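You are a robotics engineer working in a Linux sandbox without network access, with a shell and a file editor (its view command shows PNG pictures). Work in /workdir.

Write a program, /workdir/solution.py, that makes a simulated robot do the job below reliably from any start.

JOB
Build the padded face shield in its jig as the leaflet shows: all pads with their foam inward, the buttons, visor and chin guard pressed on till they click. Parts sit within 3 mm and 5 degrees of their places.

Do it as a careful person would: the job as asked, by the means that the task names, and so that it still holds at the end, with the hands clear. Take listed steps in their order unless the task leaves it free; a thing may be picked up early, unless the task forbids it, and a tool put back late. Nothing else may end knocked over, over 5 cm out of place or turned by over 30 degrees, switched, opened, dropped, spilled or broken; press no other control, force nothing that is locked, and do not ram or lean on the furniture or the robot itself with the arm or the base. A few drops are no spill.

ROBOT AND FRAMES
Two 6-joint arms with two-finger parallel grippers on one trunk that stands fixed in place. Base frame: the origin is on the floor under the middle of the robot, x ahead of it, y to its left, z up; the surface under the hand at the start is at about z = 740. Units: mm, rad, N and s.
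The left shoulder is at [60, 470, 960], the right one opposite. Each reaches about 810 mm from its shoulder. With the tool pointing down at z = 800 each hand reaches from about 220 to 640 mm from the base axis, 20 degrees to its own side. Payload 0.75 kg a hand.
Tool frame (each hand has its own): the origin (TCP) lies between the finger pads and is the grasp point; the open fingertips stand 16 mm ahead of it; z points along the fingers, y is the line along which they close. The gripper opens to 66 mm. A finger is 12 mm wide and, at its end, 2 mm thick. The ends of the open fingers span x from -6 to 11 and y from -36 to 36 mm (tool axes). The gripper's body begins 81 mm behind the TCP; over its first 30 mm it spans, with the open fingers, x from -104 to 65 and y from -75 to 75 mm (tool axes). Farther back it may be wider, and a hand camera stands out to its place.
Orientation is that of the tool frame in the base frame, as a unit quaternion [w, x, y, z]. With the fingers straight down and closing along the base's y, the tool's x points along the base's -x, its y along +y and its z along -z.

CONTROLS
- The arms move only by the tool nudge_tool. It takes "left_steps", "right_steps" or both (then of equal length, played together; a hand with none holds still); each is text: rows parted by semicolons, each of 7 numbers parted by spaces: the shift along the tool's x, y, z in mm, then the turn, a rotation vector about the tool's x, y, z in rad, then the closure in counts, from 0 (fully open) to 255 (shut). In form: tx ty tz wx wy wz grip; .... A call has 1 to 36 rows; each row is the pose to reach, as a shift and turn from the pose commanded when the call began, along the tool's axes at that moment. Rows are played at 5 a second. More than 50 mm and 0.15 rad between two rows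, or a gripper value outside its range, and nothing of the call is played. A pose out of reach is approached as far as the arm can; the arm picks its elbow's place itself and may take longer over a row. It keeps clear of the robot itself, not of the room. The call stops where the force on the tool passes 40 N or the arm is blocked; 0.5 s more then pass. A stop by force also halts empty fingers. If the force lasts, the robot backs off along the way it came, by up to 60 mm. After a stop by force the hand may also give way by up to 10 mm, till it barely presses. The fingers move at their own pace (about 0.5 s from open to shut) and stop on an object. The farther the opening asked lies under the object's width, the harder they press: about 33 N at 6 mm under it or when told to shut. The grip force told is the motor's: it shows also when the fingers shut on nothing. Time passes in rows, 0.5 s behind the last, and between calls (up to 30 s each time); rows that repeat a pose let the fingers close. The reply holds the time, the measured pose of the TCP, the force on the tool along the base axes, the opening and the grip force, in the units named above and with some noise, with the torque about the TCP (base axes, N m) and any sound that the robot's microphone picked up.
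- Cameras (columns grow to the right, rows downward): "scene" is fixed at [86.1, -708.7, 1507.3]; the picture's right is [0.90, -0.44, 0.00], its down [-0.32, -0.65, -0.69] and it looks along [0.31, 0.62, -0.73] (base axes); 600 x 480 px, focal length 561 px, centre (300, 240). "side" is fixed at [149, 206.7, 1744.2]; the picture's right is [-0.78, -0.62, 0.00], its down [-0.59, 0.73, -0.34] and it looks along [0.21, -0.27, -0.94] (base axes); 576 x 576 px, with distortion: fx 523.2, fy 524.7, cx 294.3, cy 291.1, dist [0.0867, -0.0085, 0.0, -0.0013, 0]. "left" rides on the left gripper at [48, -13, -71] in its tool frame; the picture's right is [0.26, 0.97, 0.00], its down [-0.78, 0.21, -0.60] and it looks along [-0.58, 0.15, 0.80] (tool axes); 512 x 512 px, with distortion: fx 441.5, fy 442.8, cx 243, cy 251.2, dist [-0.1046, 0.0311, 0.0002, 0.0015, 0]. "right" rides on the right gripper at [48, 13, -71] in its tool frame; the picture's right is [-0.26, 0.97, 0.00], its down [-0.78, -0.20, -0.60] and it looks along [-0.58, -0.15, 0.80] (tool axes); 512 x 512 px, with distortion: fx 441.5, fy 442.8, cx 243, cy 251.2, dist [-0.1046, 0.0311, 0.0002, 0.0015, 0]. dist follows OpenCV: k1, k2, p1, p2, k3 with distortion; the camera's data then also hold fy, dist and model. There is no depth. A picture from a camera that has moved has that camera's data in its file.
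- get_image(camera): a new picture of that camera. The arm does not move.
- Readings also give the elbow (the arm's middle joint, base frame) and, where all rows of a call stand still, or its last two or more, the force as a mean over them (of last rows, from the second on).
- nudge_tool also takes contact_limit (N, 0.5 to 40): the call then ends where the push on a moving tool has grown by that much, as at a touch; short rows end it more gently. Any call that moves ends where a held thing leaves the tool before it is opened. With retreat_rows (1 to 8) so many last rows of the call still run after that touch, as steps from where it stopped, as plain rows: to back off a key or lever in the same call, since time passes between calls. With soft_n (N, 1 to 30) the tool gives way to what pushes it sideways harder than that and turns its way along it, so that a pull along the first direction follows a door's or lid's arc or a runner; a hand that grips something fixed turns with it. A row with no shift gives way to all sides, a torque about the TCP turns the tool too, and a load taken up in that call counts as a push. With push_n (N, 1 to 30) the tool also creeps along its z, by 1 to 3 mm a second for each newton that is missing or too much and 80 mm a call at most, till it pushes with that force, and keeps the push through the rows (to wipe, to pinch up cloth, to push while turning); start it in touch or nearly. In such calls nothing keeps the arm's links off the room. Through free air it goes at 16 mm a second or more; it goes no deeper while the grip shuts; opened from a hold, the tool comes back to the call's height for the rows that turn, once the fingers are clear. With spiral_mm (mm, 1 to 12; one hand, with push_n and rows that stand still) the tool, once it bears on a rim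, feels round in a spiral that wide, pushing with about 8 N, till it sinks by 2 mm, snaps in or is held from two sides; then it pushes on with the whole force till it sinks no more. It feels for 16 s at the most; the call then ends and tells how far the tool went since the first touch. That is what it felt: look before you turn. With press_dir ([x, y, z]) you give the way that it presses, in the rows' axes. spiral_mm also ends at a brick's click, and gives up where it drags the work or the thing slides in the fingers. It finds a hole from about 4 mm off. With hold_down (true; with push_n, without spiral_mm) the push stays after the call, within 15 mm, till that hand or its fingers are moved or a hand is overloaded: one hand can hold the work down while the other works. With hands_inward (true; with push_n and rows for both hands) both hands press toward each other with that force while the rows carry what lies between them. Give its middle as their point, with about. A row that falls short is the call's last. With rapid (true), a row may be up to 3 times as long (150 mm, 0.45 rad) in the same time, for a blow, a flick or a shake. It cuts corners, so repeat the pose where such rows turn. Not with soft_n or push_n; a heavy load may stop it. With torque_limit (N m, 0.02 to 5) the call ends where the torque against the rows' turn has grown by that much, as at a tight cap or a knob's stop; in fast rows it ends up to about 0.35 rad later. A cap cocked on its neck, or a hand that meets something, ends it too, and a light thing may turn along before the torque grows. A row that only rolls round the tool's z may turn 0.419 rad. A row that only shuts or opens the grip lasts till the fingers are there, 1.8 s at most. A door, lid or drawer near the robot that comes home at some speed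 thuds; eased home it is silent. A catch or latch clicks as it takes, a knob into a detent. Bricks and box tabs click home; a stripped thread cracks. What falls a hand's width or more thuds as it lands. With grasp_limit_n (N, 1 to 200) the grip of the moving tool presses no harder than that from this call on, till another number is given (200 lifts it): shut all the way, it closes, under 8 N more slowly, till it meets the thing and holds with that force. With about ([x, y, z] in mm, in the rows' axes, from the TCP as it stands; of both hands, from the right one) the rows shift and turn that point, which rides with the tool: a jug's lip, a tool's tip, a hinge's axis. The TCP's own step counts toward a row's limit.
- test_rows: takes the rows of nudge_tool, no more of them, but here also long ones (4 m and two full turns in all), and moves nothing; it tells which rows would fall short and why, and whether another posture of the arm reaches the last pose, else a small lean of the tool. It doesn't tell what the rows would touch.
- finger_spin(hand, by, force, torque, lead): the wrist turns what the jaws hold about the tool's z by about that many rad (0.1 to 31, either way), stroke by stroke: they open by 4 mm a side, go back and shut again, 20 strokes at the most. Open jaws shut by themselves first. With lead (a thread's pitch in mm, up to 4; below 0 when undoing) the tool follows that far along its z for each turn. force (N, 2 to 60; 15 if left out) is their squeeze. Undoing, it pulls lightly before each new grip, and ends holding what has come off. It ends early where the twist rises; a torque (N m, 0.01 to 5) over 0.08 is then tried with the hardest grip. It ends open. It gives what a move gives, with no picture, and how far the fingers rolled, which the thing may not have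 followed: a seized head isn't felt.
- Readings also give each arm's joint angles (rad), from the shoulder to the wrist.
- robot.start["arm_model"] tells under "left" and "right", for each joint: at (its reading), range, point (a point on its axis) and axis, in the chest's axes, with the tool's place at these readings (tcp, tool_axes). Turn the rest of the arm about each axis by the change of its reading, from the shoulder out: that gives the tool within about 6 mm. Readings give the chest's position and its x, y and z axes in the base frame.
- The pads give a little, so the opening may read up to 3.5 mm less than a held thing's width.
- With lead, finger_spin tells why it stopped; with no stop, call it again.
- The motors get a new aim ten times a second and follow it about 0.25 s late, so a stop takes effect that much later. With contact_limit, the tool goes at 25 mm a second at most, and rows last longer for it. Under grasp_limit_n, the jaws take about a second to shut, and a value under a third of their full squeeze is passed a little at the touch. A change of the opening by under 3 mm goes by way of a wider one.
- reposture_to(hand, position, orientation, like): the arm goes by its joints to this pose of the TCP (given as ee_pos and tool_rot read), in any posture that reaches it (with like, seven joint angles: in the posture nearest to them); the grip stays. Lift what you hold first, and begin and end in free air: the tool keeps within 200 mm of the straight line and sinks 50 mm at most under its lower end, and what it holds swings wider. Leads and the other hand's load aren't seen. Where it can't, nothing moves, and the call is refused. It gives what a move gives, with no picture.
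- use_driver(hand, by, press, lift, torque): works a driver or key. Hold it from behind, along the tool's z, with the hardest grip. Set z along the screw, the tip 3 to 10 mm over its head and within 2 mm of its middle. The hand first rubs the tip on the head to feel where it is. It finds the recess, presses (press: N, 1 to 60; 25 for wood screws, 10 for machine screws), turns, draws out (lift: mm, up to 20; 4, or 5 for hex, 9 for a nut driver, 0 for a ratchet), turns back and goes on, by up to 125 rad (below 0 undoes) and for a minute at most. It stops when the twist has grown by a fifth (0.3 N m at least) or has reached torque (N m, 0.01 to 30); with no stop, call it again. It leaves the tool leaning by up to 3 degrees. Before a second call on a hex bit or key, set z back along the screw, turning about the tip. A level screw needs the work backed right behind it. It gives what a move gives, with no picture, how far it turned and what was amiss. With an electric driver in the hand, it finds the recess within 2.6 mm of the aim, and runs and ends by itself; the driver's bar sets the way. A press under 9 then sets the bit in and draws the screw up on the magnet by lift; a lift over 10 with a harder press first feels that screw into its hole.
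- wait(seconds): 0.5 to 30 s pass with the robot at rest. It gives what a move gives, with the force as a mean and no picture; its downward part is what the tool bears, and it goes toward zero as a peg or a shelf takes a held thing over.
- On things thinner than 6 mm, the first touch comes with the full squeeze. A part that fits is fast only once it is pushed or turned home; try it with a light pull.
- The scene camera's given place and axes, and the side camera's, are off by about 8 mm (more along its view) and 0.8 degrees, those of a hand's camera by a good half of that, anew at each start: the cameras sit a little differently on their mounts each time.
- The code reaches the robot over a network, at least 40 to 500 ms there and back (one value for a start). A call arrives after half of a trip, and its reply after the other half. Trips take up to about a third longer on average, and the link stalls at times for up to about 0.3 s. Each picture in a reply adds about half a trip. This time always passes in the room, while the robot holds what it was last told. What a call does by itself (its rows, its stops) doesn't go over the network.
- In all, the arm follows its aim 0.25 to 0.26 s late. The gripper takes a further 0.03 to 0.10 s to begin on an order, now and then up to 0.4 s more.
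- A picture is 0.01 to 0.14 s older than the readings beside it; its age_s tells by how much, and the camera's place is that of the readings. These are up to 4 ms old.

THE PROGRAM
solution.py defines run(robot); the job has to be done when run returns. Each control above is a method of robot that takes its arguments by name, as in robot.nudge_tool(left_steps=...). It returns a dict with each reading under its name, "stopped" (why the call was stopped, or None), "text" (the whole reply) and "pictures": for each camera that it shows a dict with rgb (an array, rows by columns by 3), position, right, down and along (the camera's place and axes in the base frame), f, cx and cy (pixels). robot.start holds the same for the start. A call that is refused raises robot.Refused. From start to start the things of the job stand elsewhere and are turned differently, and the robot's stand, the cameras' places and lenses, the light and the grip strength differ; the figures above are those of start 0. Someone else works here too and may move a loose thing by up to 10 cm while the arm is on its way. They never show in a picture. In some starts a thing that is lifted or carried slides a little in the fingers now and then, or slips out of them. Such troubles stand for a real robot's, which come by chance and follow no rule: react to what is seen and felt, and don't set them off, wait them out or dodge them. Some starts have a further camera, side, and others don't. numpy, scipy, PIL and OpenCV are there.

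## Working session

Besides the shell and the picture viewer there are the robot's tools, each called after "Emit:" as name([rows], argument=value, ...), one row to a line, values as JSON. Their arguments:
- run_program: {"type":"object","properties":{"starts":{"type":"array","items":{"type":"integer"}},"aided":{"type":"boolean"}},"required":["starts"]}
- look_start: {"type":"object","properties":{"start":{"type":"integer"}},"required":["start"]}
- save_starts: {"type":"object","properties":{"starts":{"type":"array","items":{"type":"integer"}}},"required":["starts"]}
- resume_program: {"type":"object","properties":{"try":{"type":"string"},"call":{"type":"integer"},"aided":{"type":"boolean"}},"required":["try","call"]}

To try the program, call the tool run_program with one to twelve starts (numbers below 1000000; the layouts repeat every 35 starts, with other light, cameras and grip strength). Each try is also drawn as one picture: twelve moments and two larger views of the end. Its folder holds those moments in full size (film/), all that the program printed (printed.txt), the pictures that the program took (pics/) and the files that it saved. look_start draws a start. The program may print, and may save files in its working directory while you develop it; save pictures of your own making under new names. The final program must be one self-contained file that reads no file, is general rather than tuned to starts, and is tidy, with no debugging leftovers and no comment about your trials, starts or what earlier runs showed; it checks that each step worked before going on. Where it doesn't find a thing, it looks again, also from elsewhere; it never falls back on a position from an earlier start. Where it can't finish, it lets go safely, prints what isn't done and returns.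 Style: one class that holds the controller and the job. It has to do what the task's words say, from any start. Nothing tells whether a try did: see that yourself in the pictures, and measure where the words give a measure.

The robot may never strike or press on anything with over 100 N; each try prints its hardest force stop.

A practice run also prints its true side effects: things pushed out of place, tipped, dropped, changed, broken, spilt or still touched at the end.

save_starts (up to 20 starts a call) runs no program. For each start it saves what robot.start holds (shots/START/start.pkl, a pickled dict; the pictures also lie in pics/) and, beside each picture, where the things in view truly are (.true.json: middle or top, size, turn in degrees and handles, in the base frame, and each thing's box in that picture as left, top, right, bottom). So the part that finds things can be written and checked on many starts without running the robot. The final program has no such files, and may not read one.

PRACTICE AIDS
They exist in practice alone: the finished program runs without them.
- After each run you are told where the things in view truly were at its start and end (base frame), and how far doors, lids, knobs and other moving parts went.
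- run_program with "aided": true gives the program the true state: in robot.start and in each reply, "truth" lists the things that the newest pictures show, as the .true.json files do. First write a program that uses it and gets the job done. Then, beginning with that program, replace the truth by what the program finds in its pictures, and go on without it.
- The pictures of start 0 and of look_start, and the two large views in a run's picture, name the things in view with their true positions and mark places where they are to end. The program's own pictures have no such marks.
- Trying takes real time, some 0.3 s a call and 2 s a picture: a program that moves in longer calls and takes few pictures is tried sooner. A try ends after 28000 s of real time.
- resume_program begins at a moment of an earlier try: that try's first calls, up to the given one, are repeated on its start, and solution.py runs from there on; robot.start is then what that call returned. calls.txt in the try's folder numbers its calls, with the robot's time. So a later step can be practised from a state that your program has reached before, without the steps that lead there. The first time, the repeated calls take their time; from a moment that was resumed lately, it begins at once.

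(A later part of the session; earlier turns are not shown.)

```bash
cd /workdir && wc -l src/*.py && cat tools/mk.sh && cat src/i_hand.py src/j_job.py
```

```text
  100 src/a_head.py
  122 src/b_solids.py
  168 src/c_parts.py
  137 src/d_arm.py
  169 src/e_vision.py
  145 src/f_find.py
  429 src/g_class.py
  125 src/h_plan.py
  100 src/h_survey.py
  172 src/i_hand.py
  119 src/j_job.py
    4 src/z_run.py
 1790 total
#!/bin/bash
# usage: mk.sh [dev files...]  -> solution.py
cd /workdir; cat src/[a-y]*.py > solution.py
if [ $# -eq 0 ]; then cat src/z_run.py >> solution.py; else for f in "$@"; do cat tools/$f.py >> solution.py; done; fi
python3 -c "import ast;ast.parse(open('solution.py').read())"

    # ------------------------------------------------------------ taking and putting

    def go(self, arm, goal):
        require(self.travel(arm, goal), f"the {arm.name} arm has no free way")

    def park(self, arm):
        goal = flat(300, -450 * arm.side, 1050) @ turn(1, np.pi)
        if norm((self.tool(arm) - goal)[:3, 3]) > 50:
            arm.opening = OPEN
            self.go(arm, goal)

    def rise(self, arm, height):
        self.step(arm, self.postures(arm, raised(self.tool(arm), height))[0] - arm.joints)
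        if not arm.aim_known:
            self.reset_aim(arm)

    def pick(self, thing, plan):
        arm, taken = plan.arm, plan.taken
        self.park(self.other(arm))
        opening = arm.opening = self.roomiest(arm, self.postures(arm, self.where(thing) @ taken)[0],
                                              plan.opening + WIDER)
        self.go(arm, raised(self.where(thing) @ taken, 40))
        for heights in ((), (20, 10, 4, 0), (0,)):
            for height in heights:
                self.settle(arm, raised(self.where(thing) @ taken, height), FINGERTIPS[None, :3, 3],
                            tolerance=1.0, rounds=3 if height > 5 else 2)
                require(arm.push < BEARING, f"the fingers have landed on the {thing.name}")
            self.loosen(thing, planar(1, 0.02) / (1 + 2 * len(heights)))
            require(self.look(arm, thing) != [False] or not self.has_gone(arm, thing),
                    f"the {thing.name} is not where it was")
            off = untwist(inverse(taken) @ inverse(self.where(thing)) @ self.tool(arm))
            if abs(off[:3]).max() < 2.5:
                break
        self.fingers(arm, SHUT)
        arm.least_gap = plan.width / 2 - 1
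        if not arm.least_gap < arm.gap < plan.width + 2:
            self.fingers(arm, opening)
            raise RuntimeError(f"the fingers have missed the {thing.name}")
        self.anchor(thing, inverse(plan.held @ twist(off * (1, 0, 1, 0, 1, 0))), holder=arm)
        self.loosen(thing, (0.7, 0.7, 0.7, 0.02, 0.04, 0.02), plan.held @ FINGERTIPS)

    def lift(self, thing):
        self.rise(thing.holder, 30)
        self.look(thing.holder, thing)

    def hold(self, thing):
        """The tool's pose in the frame of the part that it holds."""
        return inverse(self.where(thing)) @ self.tool(thing.holder)

    def carrying(self, thing, place):
        """The goal and the keys for the tool that bring the part in its fingers to a place."""
        hold = self.hold(thing)
        return place @ hold, carry(inverse(hold), thing.kind.keys)

    def bring(self, thing, place):
        goal = self.carrying(thing, place)[0]
        require(np.isfinite(self.postures(thing.holder, goal)[1]), f"the {thing.name} is held amiss")
        self.go(thing.holder, goal)
        self.loosen(thing, JOLT, self.hold(thing) @ FINGERTIPS)

    def over(self, seat, height=0):
        return raised(self.where(seat.on) @ seat.place @ seat.spin, height)

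    def offsets(self, thing, place):
        """How far the part's keys lie from where they would with the part at this place."""
        return carry(self.where(thing), thing.kind.keys) - carry(place, thing.kind.keys)

    def height(self, thing, place):
        return self.offsets(thing, place)[:, 2].mean()

    def lower(self, thing, place, floor, most):
        """Lowers the part to this height over a place. Where it sticks, it pushes harder and harder.

        Ends at a snap, or where the most force does not help.
        """
        arm, push, snaps = thing.holder, 0, self.snaps
        while push <= most and self.snaps == snaps and (before := self.height(thing, place)) > floor:
            goal = raised(place, max(before - 3.5, floor - 1.5))
            self.step(arm, self.correction(arm, *self.carrying(thing, goal))[0], push)
            sunk = before - self.height(thing, place)
            push = 0 if sunk > 2.5 else push + 3 * (sunk < 1)

    def see_load(self, arm, thing, *others):
        """Looks at a held part, and searches the picture for it if it has slid in the fingers."""
        seen = self.look(arm, *others, thing)
        if seen[-1] is False:
            seen[-1] = self.refind(arm, thing, SLIDE, self.hold(thing) @ FINGERTIPS)
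        return all(seen)

    def let_go(self, thing, base=None):
        arm = thing.holder
        self.step(arm, np.zeros(6), 1.5)
        place = self.where(thing)
        self.anchor(thing, inverse(self.where(base)) @ place if base
                    else flat(*place[:2, 3], TABLE, heading(place)), base=base)
        self.loosen(thing, (1, 1, 2, 0.02, 0.02, 0.02) if base else planar(2, 0.04))
        self.fingers(arm, self.roomiest(arm, arm.joints, arm.gap + RELEASES))
        self.rise(arm, 35)

    def set_down(self, thing, place):
        arm = thing.holder
        self.bring(thing, raised(place, 35))
        self.see_load(arm, thing)
        self.settle(arm, *self.carrying(thing, raised(place, 12)), 1.0, 3)
        self.lower(thing, place, -3, 3)
        self.let_go(thing)

    def line_up(self, thing, seat):
        """Holds the part over its seat, and looks till it is known well enough how it lies there."""
        arm, hover = thing.holder, seat.gate + seat.hover
        watcher = self.other(arm)
        self.bring(thing, self.over(seat, hover))
        self.loosen(seat.on, planar(0.5, 0.005) / 2)
        sure = self.see_load(arm, thing, seat.on)
        for views in range(5):
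            if abs(self.offsets(thing, self.over(seat, hover))).max() > 6:
                self.bring(thing, self.over(seat, hover))
            watched = self.watch(watcher, thing, seat.on) and self.see_load(watcher, thing, seat.on)
            sure = sure or watched
            doubt = sideways_doubt(thing.kind.keys, self.relation(thing, seat.on)[1])
            if (watched and doubt < seat.doubt * (1 + views / 4)
                    and abs(self.offsets(thing, self.over(seat, hover))).max() < 10):
                return
        require(sure and doubt < 3 * seat.doubt, f"the {thing.name} cannot be lined up")

    def is_in(self, thing, seat):
        """Whether the part has passed the gate of its seat."""
        offsets = self.offsets(thing, self.over(seat))
        return abs(offsets[:, :2]).max() < 6 and -8 < offsets[:, 2].mean() < seat.inside

    def enter(self, thing, seat):
        """Takes the part through the gate. Where it sticks, it looks again, then tries beside."""
        arm, snaps = thing.holder, self.snaps
        for attempt, aside in enumerate(ASIDE):
            if attempt in (0, 1, 5):
                self.line_up(thing, seat)
            self.settle(arm, *self.carrying(thing, self.over(seat, seat.gate + 3.5) @ aside), 0.8, 3)
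            self.look(arm, seat.on, thing)
            self.look(self.other(arm), seat.on, thing)
            self.settle(arm, *self.carrying(thing, self.over(seat, seat.gate + 2) @ aside), rounds=5)
            self.lower(thing, self.over(seat) @ aside, seat.inside - 1, 3)
            if self.snaps == snaps and self.height(thing, self.over(seat)) < seat.gate - 3:
                self.lower(thing, self.over(seat), seat.inside - 1, 3)
            if self.snaps > snaps or self.is_in(thing, seat):
                return
            self.rise(arm, max(4, seat.gate + 2 - self.height(thing, self.over(seat))))
        raise RuntimeError(f"the {thing.name} does not go in")

    def press(self, thing, seat):
        """Pushes a part that has passed the gate all the way home."""
        self.lower(thing, self.over(seat), -4 if seat.snap else -1, seat.snap or 3)
        for along in seat.rubs:
            height = self.height(thing, self.over(seat))
            if abs(along) <= seat.rubs[0] or height > 1.2:
                goal = self.over(seat, height - 2) @ shift(along, 0, 0)
                self.step(thing.holder, self.correction(thing.holder, *self.carrying(thing, goal))[0], 3)

    def put(self, thing, seat):
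        """Fits the held part and lets go of it. Tells whether it snapped on."""
        arm, snaps = thing.holder, self.snaps
        try:
            if not self.is_in(thing, seat):
                self.lift(thing)
                self.enter(thing, seat)
            if self.snaps == snaps:
                self.press(thing, seat)
        except RuntimeError:
            if self.snaps == snaps and (self.has_dropped(arm) or not self.is_in(thing, seat)):
                raise
        self.let_go(thing, seat.on)
        return self.snaps > snaps

    # ------------------------------------------------------------ the job

    def sits(self, thing, seat):
        """Whether the part is known to lie in its seat."""
        sideways, up = np.hsplit(self.offsets(thing, self.where(seat.on) @ seat.place), [2])
        return norm(sideways).max() < 2.5 and abs(up).max() < seat.play

    def verify(self, arm, thing, seat):
        """Looks at a part that this hand has just let go of. Tells whether it lies in its seat."""
        seen = 0
        for view, watcher in enumerate((arm, self.other(arm), arm, arm, self.other(arm))):
            if view < 2 or self.watch(watcher, thing, seat.on):
                seen += bool(self.look(watcher, seat.on, thing)[1]
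                             or self.refind(watcher, thing, (3, 3, 3, 0.1, 0.1, 0.1)))
            if view and seen > 1 and self.sits(thing, seat):
                return True
        if not seen:
            self.forget(thing)
        return False

    def choose(self, seat):
        """The part that is to go into this seat, freshly seen."""
        self.search([seat.name, "visor"] + ["chin guard"] * (seat.name == "visor"))
        loose = [thing for thing in self.named(seat.name) if not thing.fitted]
        require(loose, f"no {seat.name} is found")
        thing = min(loose, key=lambda thing: (
            not thing.base, len(loose) > 1 and self.plan(thing, self.where(thing), self.over(seat)).cost))
        self.overlook(self.nearer_arm(self.middle(thing)), self.middle(thing), 300)
        require(thing in self.things and self.named("visor"), "things are not where they were")
        return thing

    def shift_aside(self, thing, place):
        plan = self.plan(thing, self.where(thing), place)
        self.pick(thing, plan)
        self.lift(thing)
        thing.stopovers += 1
        self.set_down(thing, place @ plan.spin)

    def fill(self, seat):
        """Fits a part into this seat, or brings the job a stage nearer to that."""
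        seat.on, seat.spin = self.named(seat.base)[0], np.eye(4)
        thing = self.choose(seat)
        seat.spin = self.best_cant(thing, seat)
        if move := self.clearing(thing, seat):
            return self.shift_aside(*move)
        plan = self.plan(thing, self.where(thing), self.over(seat))
        if plan.cost > AWKWARD and thing.stopovers < MOST_STOPOVERS:
            cost, place = self.stopover(thing, self.over(seat))
            if cost < plan.cost:
                return self.shift_aside(thing, place)
        require(np.isfinite(plan.cost), f"the {seat.name} cannot be reached")
        seat.spin = seat.spin @ plan.spin
        self.pick(thing, plan)
        if self.put(thing, seat):
            self.look(self.other(plan.arm), seat.on, thing)
        else:
            require(self.verify(plan.arm, thing, seat) and not seat.snap, f"the {seat.name} is not home")
        seat.part, thing.fitted, self.setbacks = thing, True, 0

    def lay_aside(self, thing):
        """Sets a held part down on the nearest free place that the hand can reach."""
        arm, places = thing.holder, self.free_places(thing)[0]
        joints, costs = self.postures(arm, raised(places @ self.hold(thing), APPROACH[:, 0]))
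        costs = costs.max(0) + 0.01 * norm((places - self.where(thing))[:, :3, 3])
        some = np.argsort(costs)[:200]
        rooms = self.room(arm, joints[0, some], arm.gap + RELEASES[1], self.obstacles(arm, arms=False))
        some = some[np.isfinite(costs[some]) & (np.min(rooms, 0) > 10)]
        if len(some):
            return self.set_down(thing, places[some[0]])
        here = self.where(thing)
        self.lower(thing, raised(here, TABLE - here[2, 3]), -3, 3)
        self.let_go(thing)

    def recover(self):
        """Takes both hands up and empties them."""
        for arm in self.arms:
            if self.has_dropped(arm):
                self.forget(arm.load)
            level = self.tool(arm)[2, 3]
            self.rise(arm, np.clip((TABLE + 70 if self.named("visor") else TABLE + 220) - level, 20, 220))
        for arm in self.arms:
            if arm.load:
                self.park(self.other(arm))
                self.lay_aside(arm.load)

    def open_seat(self):
        return next((seat for seat in self.seats if not seat.part), None)

    def retire(self):
        """Empties the hands and takes them clear of the work."""
        self.recover()
        for arm in self.arms:
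            self.park(arm)

    def attempt(self, action):
        """Tells whether the action has worked."""
        try:
            action()
        except (RuntimeError, self.robot.Refused) as trouble:
            print(f"Setback: {trouble}.")
            self.setbacks += 1
            return False
        return True

    def advance(self):
        if self.setbacks:
            self.recover()
        if not self.surveyed:
            self.survey()
        self.fill(self.open_seat())

    def build(self):
        while self.open_seat() and self.setbacks < MOST_SETBACKS:
            self.attempt(self.advance)
        clear = any(self.attempt(self.retire) for _ in range(4))
        undone = [f"fit the {seat.name}" for seat in self.seats if not seat.part]
        undone += ["take the hands clear"] * (not clear)
        print(f"Not done: {', '.join(undone)}." if undone else "The face shield is built.")
```

```bash
cd /workdir && cat src/g_class.py
```

```text
# ---------------------------------------------------------------- the controller and the job

ON_TABLE = (0.15, 0.002)          # how far a resting part may be off in height and in tilt
MODEL_ERROR = np.diag(np.repeat((0.12, 0.0012), 3) ** 2)
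JOLT = np.array([0.5, 0.1, 0.5, 0.005, 0.03, 0.005])  # how far a part may shift in the fingers
SLIDE = np.array([4, 0.5, 4, 0.03, 0.2, 0.03])        # and how far it may slide there
SUBSETS = np.array(list(itertools.product((False, True), repeat=6)))
RELEASES = np.array([6.0, 8.0, 10.0])                 # by which the fingers may open to let go
WIDER = np.array([0.0, 5.0, 10.0])                    # by which they may open more than a grip needs
BEARING = 20.0                    # an upward force that is more than the joints' friction
APPROACH = np.array([0, 35, 70])[:, None, None]     # heights at which a grip is checked
PLATE_GRID = grid(np.linspace(-120, 120, 13), np.linspace(-120, 120, 13), [0]).reshape(-1, 3)
QUARTERS = np.array([(330, -200), (330, -470), (620, -470), (620, -200), (330, 280), (620, 280)])
RASTER = grid((450, 300, 600), np.arange(-500, 401, 150)).reshape(-1, 2)
LOW_THINGS = TABLE + 12           # the level that a hand on its way takes for the ground
AWKWARD = 12                      # the cost of a carry above which a stopover is considered
HOPELESS = 100                    # the cost of what cannot be done
MOST_STOPOVERS = 4                # for one part
MOST_SETBACKS = 8                 # in one step
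ASIDE = shift((0, 0, 0, 0, 1.2, 0, -1.2), (0, 0, 1.2, -1.2, 0, 0, 0), 0)   # tries at a gate
ARC_AXIS = shift(-RADIUS, 0, 0)   # of the visor and the chin guard, in their own frames
UPWARD = shift(0, 0, 1) - np.eye(4)


def require(condition, trouble):
    """Ends a step that has not worked."""
    if not condition:
        raise RuntimeError(trouble)


def raised(place, height):
    return place + np.multiply.outer(height, UPWARD)


def planar(distance, angle):
    """The spread of a resting part that may be off by this distance and angle."""
    return np.array([distance, distance, ON_TABLE[0], ON_TABLE[1], ON_TABLE[1], angle])


def sideways_doubt(keys, spread):
    """How far a part's keys may be off across its own z, as a standard deviation."""
    slopes = np.array([adjoint(pose(-np.array(key)))[:2] for key in keys])
    return np.sqrt(np.linalg.eigvalsh(slopes @ spread @ slopes.transpose(0, 2, 1)).max())


def read_tool(reply, hand):
    axes = Rotation.from_quat(np.roll(reply[f"{hand}_tool_rot"], -1)).as_matrix()
    return pose(reply[f"{hand}_ee_pos"], axes)


def read_eye(picture):
    u, _, v = np.linalg.svd(np.transpose([picture[axis] for axis in ("right", "down", "along")]))
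    return pose(picture["position"], u @ v)


class ShieldBuilder:
    """Finds the parts, and fits them one after the other as the leaflet shows."""

    def __init__(self, robot):
        self.robot, self.kinds = robot, part_kinds()
        self.state, self.spread = np.zeros(0), np.zeros((0, 0))
        self.things, self.leads, self.seats, self.surveyed = [], {}, leaflet_steps(), False
        self.snaps, self.setbacks, self.chance = 0, 0, np.random.default_rng(0)
        self.tops, self.clutter = MAP[..., -1, 2], np.zeros((0, 3))
        self.arms = [self.new_arm("left", -1), self.new_arm("right", 1)]

    # ------------------------------------------------------------ what is known

    def new_slot(self, spread):
        """Makes room in the filter for entries with these standard deviations."""
        slot = slice(len(self.state), len(self.state) + len(spread))
        self.state = np.pad(self.state, (0, len(spread)))
        self.spread = np.pad(self.spread, (0, len(spread)))
        self.spread[slot, slot] = np.diag(np.square(spread))
        return slot

    def new_arm(self, name, side):
        start = self.robot.start
        tool = read_tool(start, name)
        joints = backward(side, tool)
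        return Record(name=name, side=side, slot=self.new_slot(ARM_SPREAD), joints=joints,
                      camera=inverse(tool) @ read_eye(start["pictures"][name]),
                      view=read_view(start["pictures"][name]), aim=joints - droop(joints),
                      aim_known=False, opening=OPEN, gap=start[f"{name}_finger_gap"], load=None,
                      least_gap=0, push=0, mounted=False, stations=[])

    def new_thing(self, name, place, spread):
        thing = Record(slot=self.new_slot(spread), name=name, kind=self.kinds[name], place=place,
                       solid=self.kinds[name].solid, holder=None, base=None, fitted=False,
                       stopovers=0)
        self.things.append(thing)
        return thing

    def forget(self, thing):
        self.leads[thing.name] = self.middle(thing)
        self.anchor(thing, thing.place)
        self.things.remove(thing)

    def named(self, name):
        return [thing for thing in self.things if thing.name == name]

    def links(self, arm, joints=None, state=None):
        """The true poses of the forearm and of the tool at these joint readings."""
        joints = arm.joints if joints is None else joints
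        errors = (self.state if state is None else state)[..., arm.slot]
        forearm, tool = forward(arm.side, joints + joint_errors(errors, joints))
        base = pose(shoulder(arm.side)) @ twist(errors[..., BASE]) @ pose(-shoulder(arm.side))
        return base @ forearm, base @ tool @ twist(errors[..., FLANGE] + errors[..., DRIFT])

    def tool(self, arm, joints=None, state=None):
        return self.links(arm, joints, state)[1]

    def eye(self, arm, joints=None, state=None):
        errors = (self.state if state is None else state)[..., arm.slot]
        return self.tool(arm, joints, state) @ arm.camera @ twist(errors[..., MOUNT])

    def postures(self, arm, tools):
        """The joint readings that put the tool truly at these poses, and their strain."""
        errors = self.state[arm.slot]
        base = pose(shoulder(arm.side)) @ twist(errors[BASE]) @ pose(-shoulder(arm.side))
        bare = inverse(base) @ tools @ inverse(twist(errors[FLANGE] + errors[DRIFT]))
        true = backward(arm.side, bare)
        joints = true - joint_errors(errors, true - joint_errors(errors, true))
        return joints, strain(arm.side, bare, joints)

    def where(self, thing, state=None):
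        own = thing.place @ twist((self.state if state is None else state)[..., thing.slot])
        if thing.holder:
            return self.tool(thing.holder, state=state) @ own
        return self.where(thing.base, state) @ own if thing.base else own

    def middle(self, thing):
        """The point of the table under a thing's middle."""
        return carry(self.where(thing), thing.solid.middles).mean(0)[:2]

    def anchor(self, thing, place, holder=None, base=None):
        """Forgets what was known of a thing's pose, and puts it in a hand, on a base or by itself."""
        thing.place, thing.holder, thing.base = place, holder, base
        self.state[thing.slot] = self.spread[thing.slot] = self.spread[:, thing.slot] = 0
        for arm in self.arms:
            if arm is holder or arm.load is thing:
                arm.load = thing if arm is holder else None

    def loosen(self, thing, spread, about=np.eye(4)):
        """Allows for a move of the thing, along and about the axes of a pose in its own frame."""
        moves = adjoint(about) * spread
        self.spread[thing.slot, thing.slot] += moves @ moves.T

    def linearised(self, function):
        """A pose that is a function of the filter's state, and its twist for each entry of that."""
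        nudge, size = 1e-5, len(self.state)
        poses = function(self.state + nudge * np.eye(size + 1, size, -1))
        return poses[0], untwist(inverse(poses[0]) @ poses[1:]).T / nudge

    def note_tool(self, arm, tool):
        """Takes in a reading of the tool's pose. What was learnt of its drift fades as it moves."""
        joints = backward(arm.side, tool)
        kept = np.exp(-norm(joints - arm.joints) / 0.5)
        drift = np.arange(len(self.state))[arm.slot][DRIFT]
        self.state[drift] *= kept
        self.spread[drift] *= kept
        self.spread[:, drift] *= kept
        self.spread[drift, drift] += (1 - kept ** 2) * DRIFT_SPREAD ** 2
        arm.joints = joints

    def note(self, reply):
        for arm in self.arms:
            self.note_tool(arm, read_tool(reply, arm.name))
            arm.gap = reply[f"{arm.name}_finger_gap"]
            arm.push = reply[f"{arm.name}_contact_force"][2]
        self.snaps += "snap" in reply["text"]
        return reply

    # ------------------------------------------------------------ looking

    def bodies(self, arm, without=None, joints=None):
        """All that this hand's camera may see, as solids with their poses in its frame."""
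        other = self.other(arm)
        forearm, tool = self.links(other)
        bodies = [(fingers_solid(round(arm.gap * 2) / 2), self.tool(arm, joints)),
                  (fingers_solid(round(other.gap * 2) / 2), tool), (HAND_SOLID, tool),
                  (FOREARM_SOLID, forearm)]
        bodies += [(thing.solid, self.where(thing)) for thing in self.things if thing is not without]
        to_eye = inverse(self.eye(arm, joints))
        return [(body, to_eye @ place) for body, place in bodies]

    def measure(self, arm, body, world_pose, others, tries=1, search=None, share=0.0):
        """Fits a body whose pose is a function of the filter's state, and learns from a good fit."""
        seen, slopes = self.linearised(lambda state: inverse(self.eye(arm, state=state))
                                       @ world_pose(state))
        shared = self.spread @ slopes.T
        search = slopes @ shared if search is None else search
        found = best_fit(arm.view, body, seen, search, others, tries)
        if found:
            found.good = found.good and found.share > share
        if found and found.good:
            soften = np.linalg.inv(np.eye(6) + found.told @ MODEL_ERROR)
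            told, pull = soften @ found.told, soften @ found.pull
            gain = shared @ np.linalg.inv(np.eye(6) + told @ slopes @ shared)
            self.state += gain @ pull
            self.spread -= gain @ told @ shared.T
            self.spread = (self.spread + self.spread.T) / 2
        return found

    def track(self, arm, thing, **how):
        """Whether the hand's newest picture shows the thing; None if it cannot tell."""
        others = self.bodies(arm, without=thing)
        found = self.measure(arm, thing.solid, lambda state: self.where(thing, state), others, **how)
        if found and thing.kind.arched and not (how or thing.fitted) and found.share < 0.88:
            if found.count > 35 and self.turn_along(arm, thing, others, found.count + 25):
                return self.track(arm, thing, tries=1)
        return found and found.good

    def turn_along(self, arm, thing, others, least):
        """Turns an arched part along its arc if at least so many points of its outline fit then.

        Most of them fit however it is turned; only its ends tell.
        """
        seen, slopes = self.linearised(lambda state: inverse(self.eye(arm, state=state))
                                       @ self.where(thing, state))
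        along = adjoint(ARC_AXIS) @ (0, 0, 0, 0, 0, 0.03)
        spread = slopes @ self.spread @ slopes.T + np.outer(along, along)
        turns = ARC_AXIS @ turn(2, np.arange(-5, 6) * 0.07) @ inverse(ARC_AXIS)
        fits = [fit(arm.view, thing.solid, seen @ move, spread, others) for move in turns]
        counts = [found.count if found and found.good and found.share > 0.85 else 0 for found in fits]
        if max(counts) >= least:
            error = twist(self.state[thing.slot])
            thing.place = thing.place @ error @ turns[np.argmax(counts)] @ inverse(error)
            self.loosen(thing, planar(1, 0.04), ARC_AXIS)
        return max(counts) >= least

    def snap(self, arm):
        picture = self.robot.get_image(camera=arm.name)["pictures"][arm.name]
        self.note_tool(arm, read_eye(picture) @ inverse(arm.camera))
        arm.view = read_view(picture, arm.view.wood)

    def look(self, arm, *wanted):
        """Takes a picture, and tracks these things and the landmarks in it. Tells which were seen."""
        self.snap(arm)
        seen = [self.track(arm, thing) for thing in wanted]
        for thing in self.things:
            if thing not in wanted and not thing.holder and (thing.kind.landmark or not thing.base):
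                self.track(arm, thing)
        return seen

    def refind(self, arm, thing, spread, about=np.eye(4)):
        """Searches the picture for a thing that may have moved. What was known holds if that fails."""
        before = self.spread.copy()
        self.loosen(thing, spread, about)
        found = self.track(arm, thing, tries=16, share=0.75)
        self.spread = self.spread if found else before
        return found

    def find_mount(self, arm):
        """Learns from the open fingers how the camera sits on the hand."""
        found = self.measure(arm, fingers_solid(OPEN), lambda state: self.tool(arm, state=state), [],
                             tries=24, share=0.85)
        arm.mounted = bool(found and found.good)

    def viewpoints(self, arm, target, distances, slants):
        """Clear postures in which the camera looks at a point, and how awkward each is."""
        way, slant, roll, far = grid(np.arange(12) * np.pi / 6, slants, np.arange(12) * np.pi / 6,
                                     distances).reshape(-1, 4).T
        tools = (pose(target) @ turn(2, way) @ turn(1, np.pi - slant) @ turn(2, roll)
                 @ shift(0, 0, -far) @ inverse(arm.camera @ turn(0, 0.1)))
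        joints, costs = self.postures(arm, tools)
        joints, costs = joints[costs < 3], costs[costs < 3]
        clear = self.path_room(arm, joints, self.obstacles(arm)) > 24 if len(joints) else []
        return joints[clear], costs[clear]

    def relation(self, thing, base):
        """A part's pose on a base, and its covariance."""
        relative, slopes = self.linearised(lambda state: inverse(self.where(base, state))
                                           @ self.where(thing, state))
        return relative, slopes @ self.spread @ slopes.T

    def watch(self, arm, thing, base):
        """Takes the camera to where it tells most about how a part lies over its base."""
        relative, spread = self.relation(thing, base)
        known = np.linalg.inv(spread + MODEL_ERROR)

        def doubt_after(joints):
            spread = 0
            for body, to_part in ((thing, np.eye(6)), (base, adjoint(inverse(relative)))):
                place = inverse(self.eye(arm, joints)) @ self.where(body)
                slopes = outline(arm.view, body.solid, place, self.bodies(arm, body, joints)).slopes
                told = slopes.T @ slopes * (len(slopes) > 20) + np.diag(np.repeat((1e-3, 9), 3))
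                spread += to_part @ (np.linalg.inv(told) + MODEL_ERROR) @ to_part.T
            return sideways_doubt(thing.kind.keys, np.linalg.inv(known + np.linalg.inv(spread)))

        target = carry(self.where(thing), thing.kind.keys).mean(0)
        distances = 0.25 * norm(thing.solid.hull.corners).max() + np.array([155, 195, 240, 295])
        joints, costs = self.viewpoints(arm, target, distances, (0.4, 0.75, 1.05, 1.3))
        costs[norm(self.eye(arm, joints)[:, :3, 3] - self.eye(arm)[:3, 3]) < 60] += 30
        some = self.chance.permutation(len(costs))[:36]
        best = sorted(some, key=lambda i: doubt_after(joints[i]) * (20 + costs[i]))[:4]
        return any(self.travel(arm, self.tool(arm, joints[i])) for i in best)

    # ------------------------------------------------------------ moving

    def play(self, arm, aims, pace=1.0):
        """Leads the arm's aim through these joint angles."""
        path = [arm.aim]
        for aim in np.clip(aims, -JOINT_LIMITS, JOINT_LIMITS):
            tools = forward(arm.side, np.linspace(path[-1], aim, 21))[1]
            steps = 20 * untwist(inverse(tools[:-1]) @ tools[1:])
            rows = max(norm(steps[:, :3]).max() / 44, norm(steps[:, 3:]).max() / 0.13) / pace
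            path += list(np.linspace(path[-1], aim, int(rows) + 2)[1:])
        closure = round(np.interp(arm.opening, *CLOSURES))
        for first in range(0, len(path) - 1, 18):
            tools = forward(arm.side, np.array(path[first:first + 19]))[1]
            rows = ";".join(" ".join(f"{value:.5f}" for value in row) + f" {closure}"
                            for row in untwist(inverse(tools[0]) @ tools[1:]))
            reply = self.note(self.robot.nudge_tool(**{f"{arm.name}_steps": rows}))
            arm.aim = path[first:first + 19][-1]
            if reply["stopped"] or "out of reach" in reply["text"]:
                arm.aim, arm.aim_known = arm.joints, False
                raise RuntimeError(f"the {arm.name} arm was stopped: {reply['stopped'] or 'out of reach'}")
        require(not self.has_dropped(arm), f"the {arm.name} hand has lost its part")

    def has_dropped(self, arm):
        return arm.load and arm.gap < arm.least_gap

    def reset_aim(self, arm):
        """Gives the arm an absolute pose, so that its aim is known again. Needs free air."""
        tool = forward(arm.side, arm.aim)[1]
        self.note(self.robot.reposture_to(
            hand=arm.name, position=tool[:3, 3].tolist(), like=np.insert(arm.aim, 2, 0).tolist(),
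            orientation=np.roll(Rotation.from_matrix(tool[:3, :3]).as_quat(), 1).tolist()))
        arm.aim_known = True

    def fingers(self, arm, opening):
        arm.opening = opening
        self.play(arm, [aim_for(arm.joints, 0)] * 3)

    def step(self, arm, change, push=0.0):
        """Turns the joints by this much, and pushes down with this force."""
        aim = aim_for(arm.joints, change) + give(arm.side, arm.joints, (0, 0, -push))
        self.play(arm, [aim], pace=0.4)

    def correction(self, arm, goal, keys):
        """The turns of the joints that bring the keys (points of the tool) nearest to the goal.

        A joint that is moved lands a little off, so only those are moved that are worth it.
        Gives the turns, and the size of the error that there is now.
        """
        joints = self.postures(arm, goal)[0]
        tools = self.tool(arm, np.vstack([joints + 1e-4 * np.eye(6), arm.joints]))
        errors = (carry(tools, keys) - carry(goal, keys)) * (1, 1, 0.25) / np.sqrt(len(keys))
        errors = np.c_[errors.reshape(7, -1), 20 * untwist(inverse(goal) @ tools)[:, 3:]]
        slopes, off = errors[:6].T / 1e-4, arm.joints - joints
        changes = -(np.linalg.pinv(slopes * SUBSETS[:, None], 1e-6) @ (slopes @ off)) * SUBSETS
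        scatter = SUBSETS * (0.0005 + 0.12 * stiction(joints)) * norm(slopes.T)
        costs = (norm((off + changes) @ slopes.T) ** 2 + norm(scatter) ** 2
                 + (10 * norm(changes + off * SUBSETS)) ** 2)
        return changes[np.argmin(costs)], norm(errors[6])

    def settle(self, arm, goal, keys, tolerance=0.45, rounds=8):
        """Brings the tool to the goal in free air. Gives the error that is left."""
        for done in range(rounds + 1):
            change, error = self.correction(arm, goal, keys)
            if error < tolerance or not change.any() or done == rounds or arm.push > BEARING:
                return error
            self.step(arm, change * (0.8 if error < 1.5 else 1))

    # ------------------------------------------------------------ keeping clear

    def other(self, arm):
        return self.arms[arm is self.arms[0]]

    def obstacles(self, arm, without=None, arms=True):
        """Points on everything that this arm must not touch."""
        forearm, tool = self.links(self.other(arm))
        clouds = [carry(self.where(thing), thing.solid.cloud) for thing in self.things
                  if thing.holder is not arm and thing is not without]
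        if not self.named("visor"):
            clouds.append(ROOF)
        if arms:
            clouds += [carry(tool, HAND_CLOUD), carry(forearm, FOREARM_CLOUD)]
        return np.vstack([self.clutter, *clouds])

    def room(self, arm, joints, opening, cloud):
        """For each posture, the free room round the fingers and round the rest of the arm."""
        forearm, tool = self.links(arm, joints)
        fingers = [distance_to(shape, tool, cloud) for shape in finger_shapes(round(opening))]
        bulk = [distance_to(FOREARM_SHAPE, forearm, cloud),
                room_to_body(arm.side, forward(arm.side, joints)[1])]
        for shape in HAND_SHAPES:
            bulk += [distance_to(shape, tool, cloud),
                     carry(tool, shape.corners)[..., 2].min(1) - TABLE - PLATE / 2]
        return np.min(fingers, 0), np.min(bulk, 0)

    def roomiest(self, arm, joints, openings):
        """The opening that leaves the fingers most room in this posture."""
        cloud = self.obstacles(arm, arms=False)
        return max(openings, key=lambda opening: (
            self.room(arm, joints[None], opening, cloud)[0][0] + 0.2 * opening))

    def path_room(self, arm, joints, cloud):
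        """The free room round the arm and its load at each posture."""
        tool = self.tool(arm, joints)
        rooms = [*self.room(arm, joints, arm.gap, cloud), carry(tool, [(3, 0, 16)])[:, 0, 2] - LOW_THINGS]
        if arm.load:
            places = tool @ inverse(self.tool(arm)) @ self.where(arm.load)
            hull = arm.load.solid.hull
            rooms += [distance_to(hull, places, cloud),
                      carry(places, hull.corners)[..., 2].min(1) - LOW_THINGS]
        return np.min(rooms, 0)

    def travel(self, arm, goal):
        """Takes the tool to a pose, rising on the way as far as is needed to stay clear."""
        cloud, here, end = self.obstacles(arm), self.tool(arm), self.postures(arm, goal)[0]
        wanted = min(20, *self.path_room(arm, np.array([arm.joints, end]), cloud) - 1)
        lowest, routes = min(here[2, 3], goal[2, 3]), []
        for level in lowest + np.array([0, 30, 60, 100, 150, 200, 260, 330]):
            tops = [raised(p, max(level - p[2, 3], 0)) for p in (here, goal)]
            stops = [arm.joints, *self.postures(arm, np.array(tops))[0], end]
            path = np.vstack([np.linspace(a, b, int(abs(b - a).max() / 0.04) + 2)
                              for a, b in itertools.pairwise(stops)])
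            routes.append((self.path_room(arm, path, cloud).min(), stops))
            if routes[-1][0] >= wanted:
                break
        room, stops = max(routes, key=lambda route: route[0])
        if room < min(wanted, 4):
            return False
        aims = [aim_for(a, b - a) for a, b in itertools.pairwise(stops) if abs(b - a).max() > 0.003]
        if aims:
            self.play(arm, aims, pace=0.7 if arm.load else 1.0)
        return True
```

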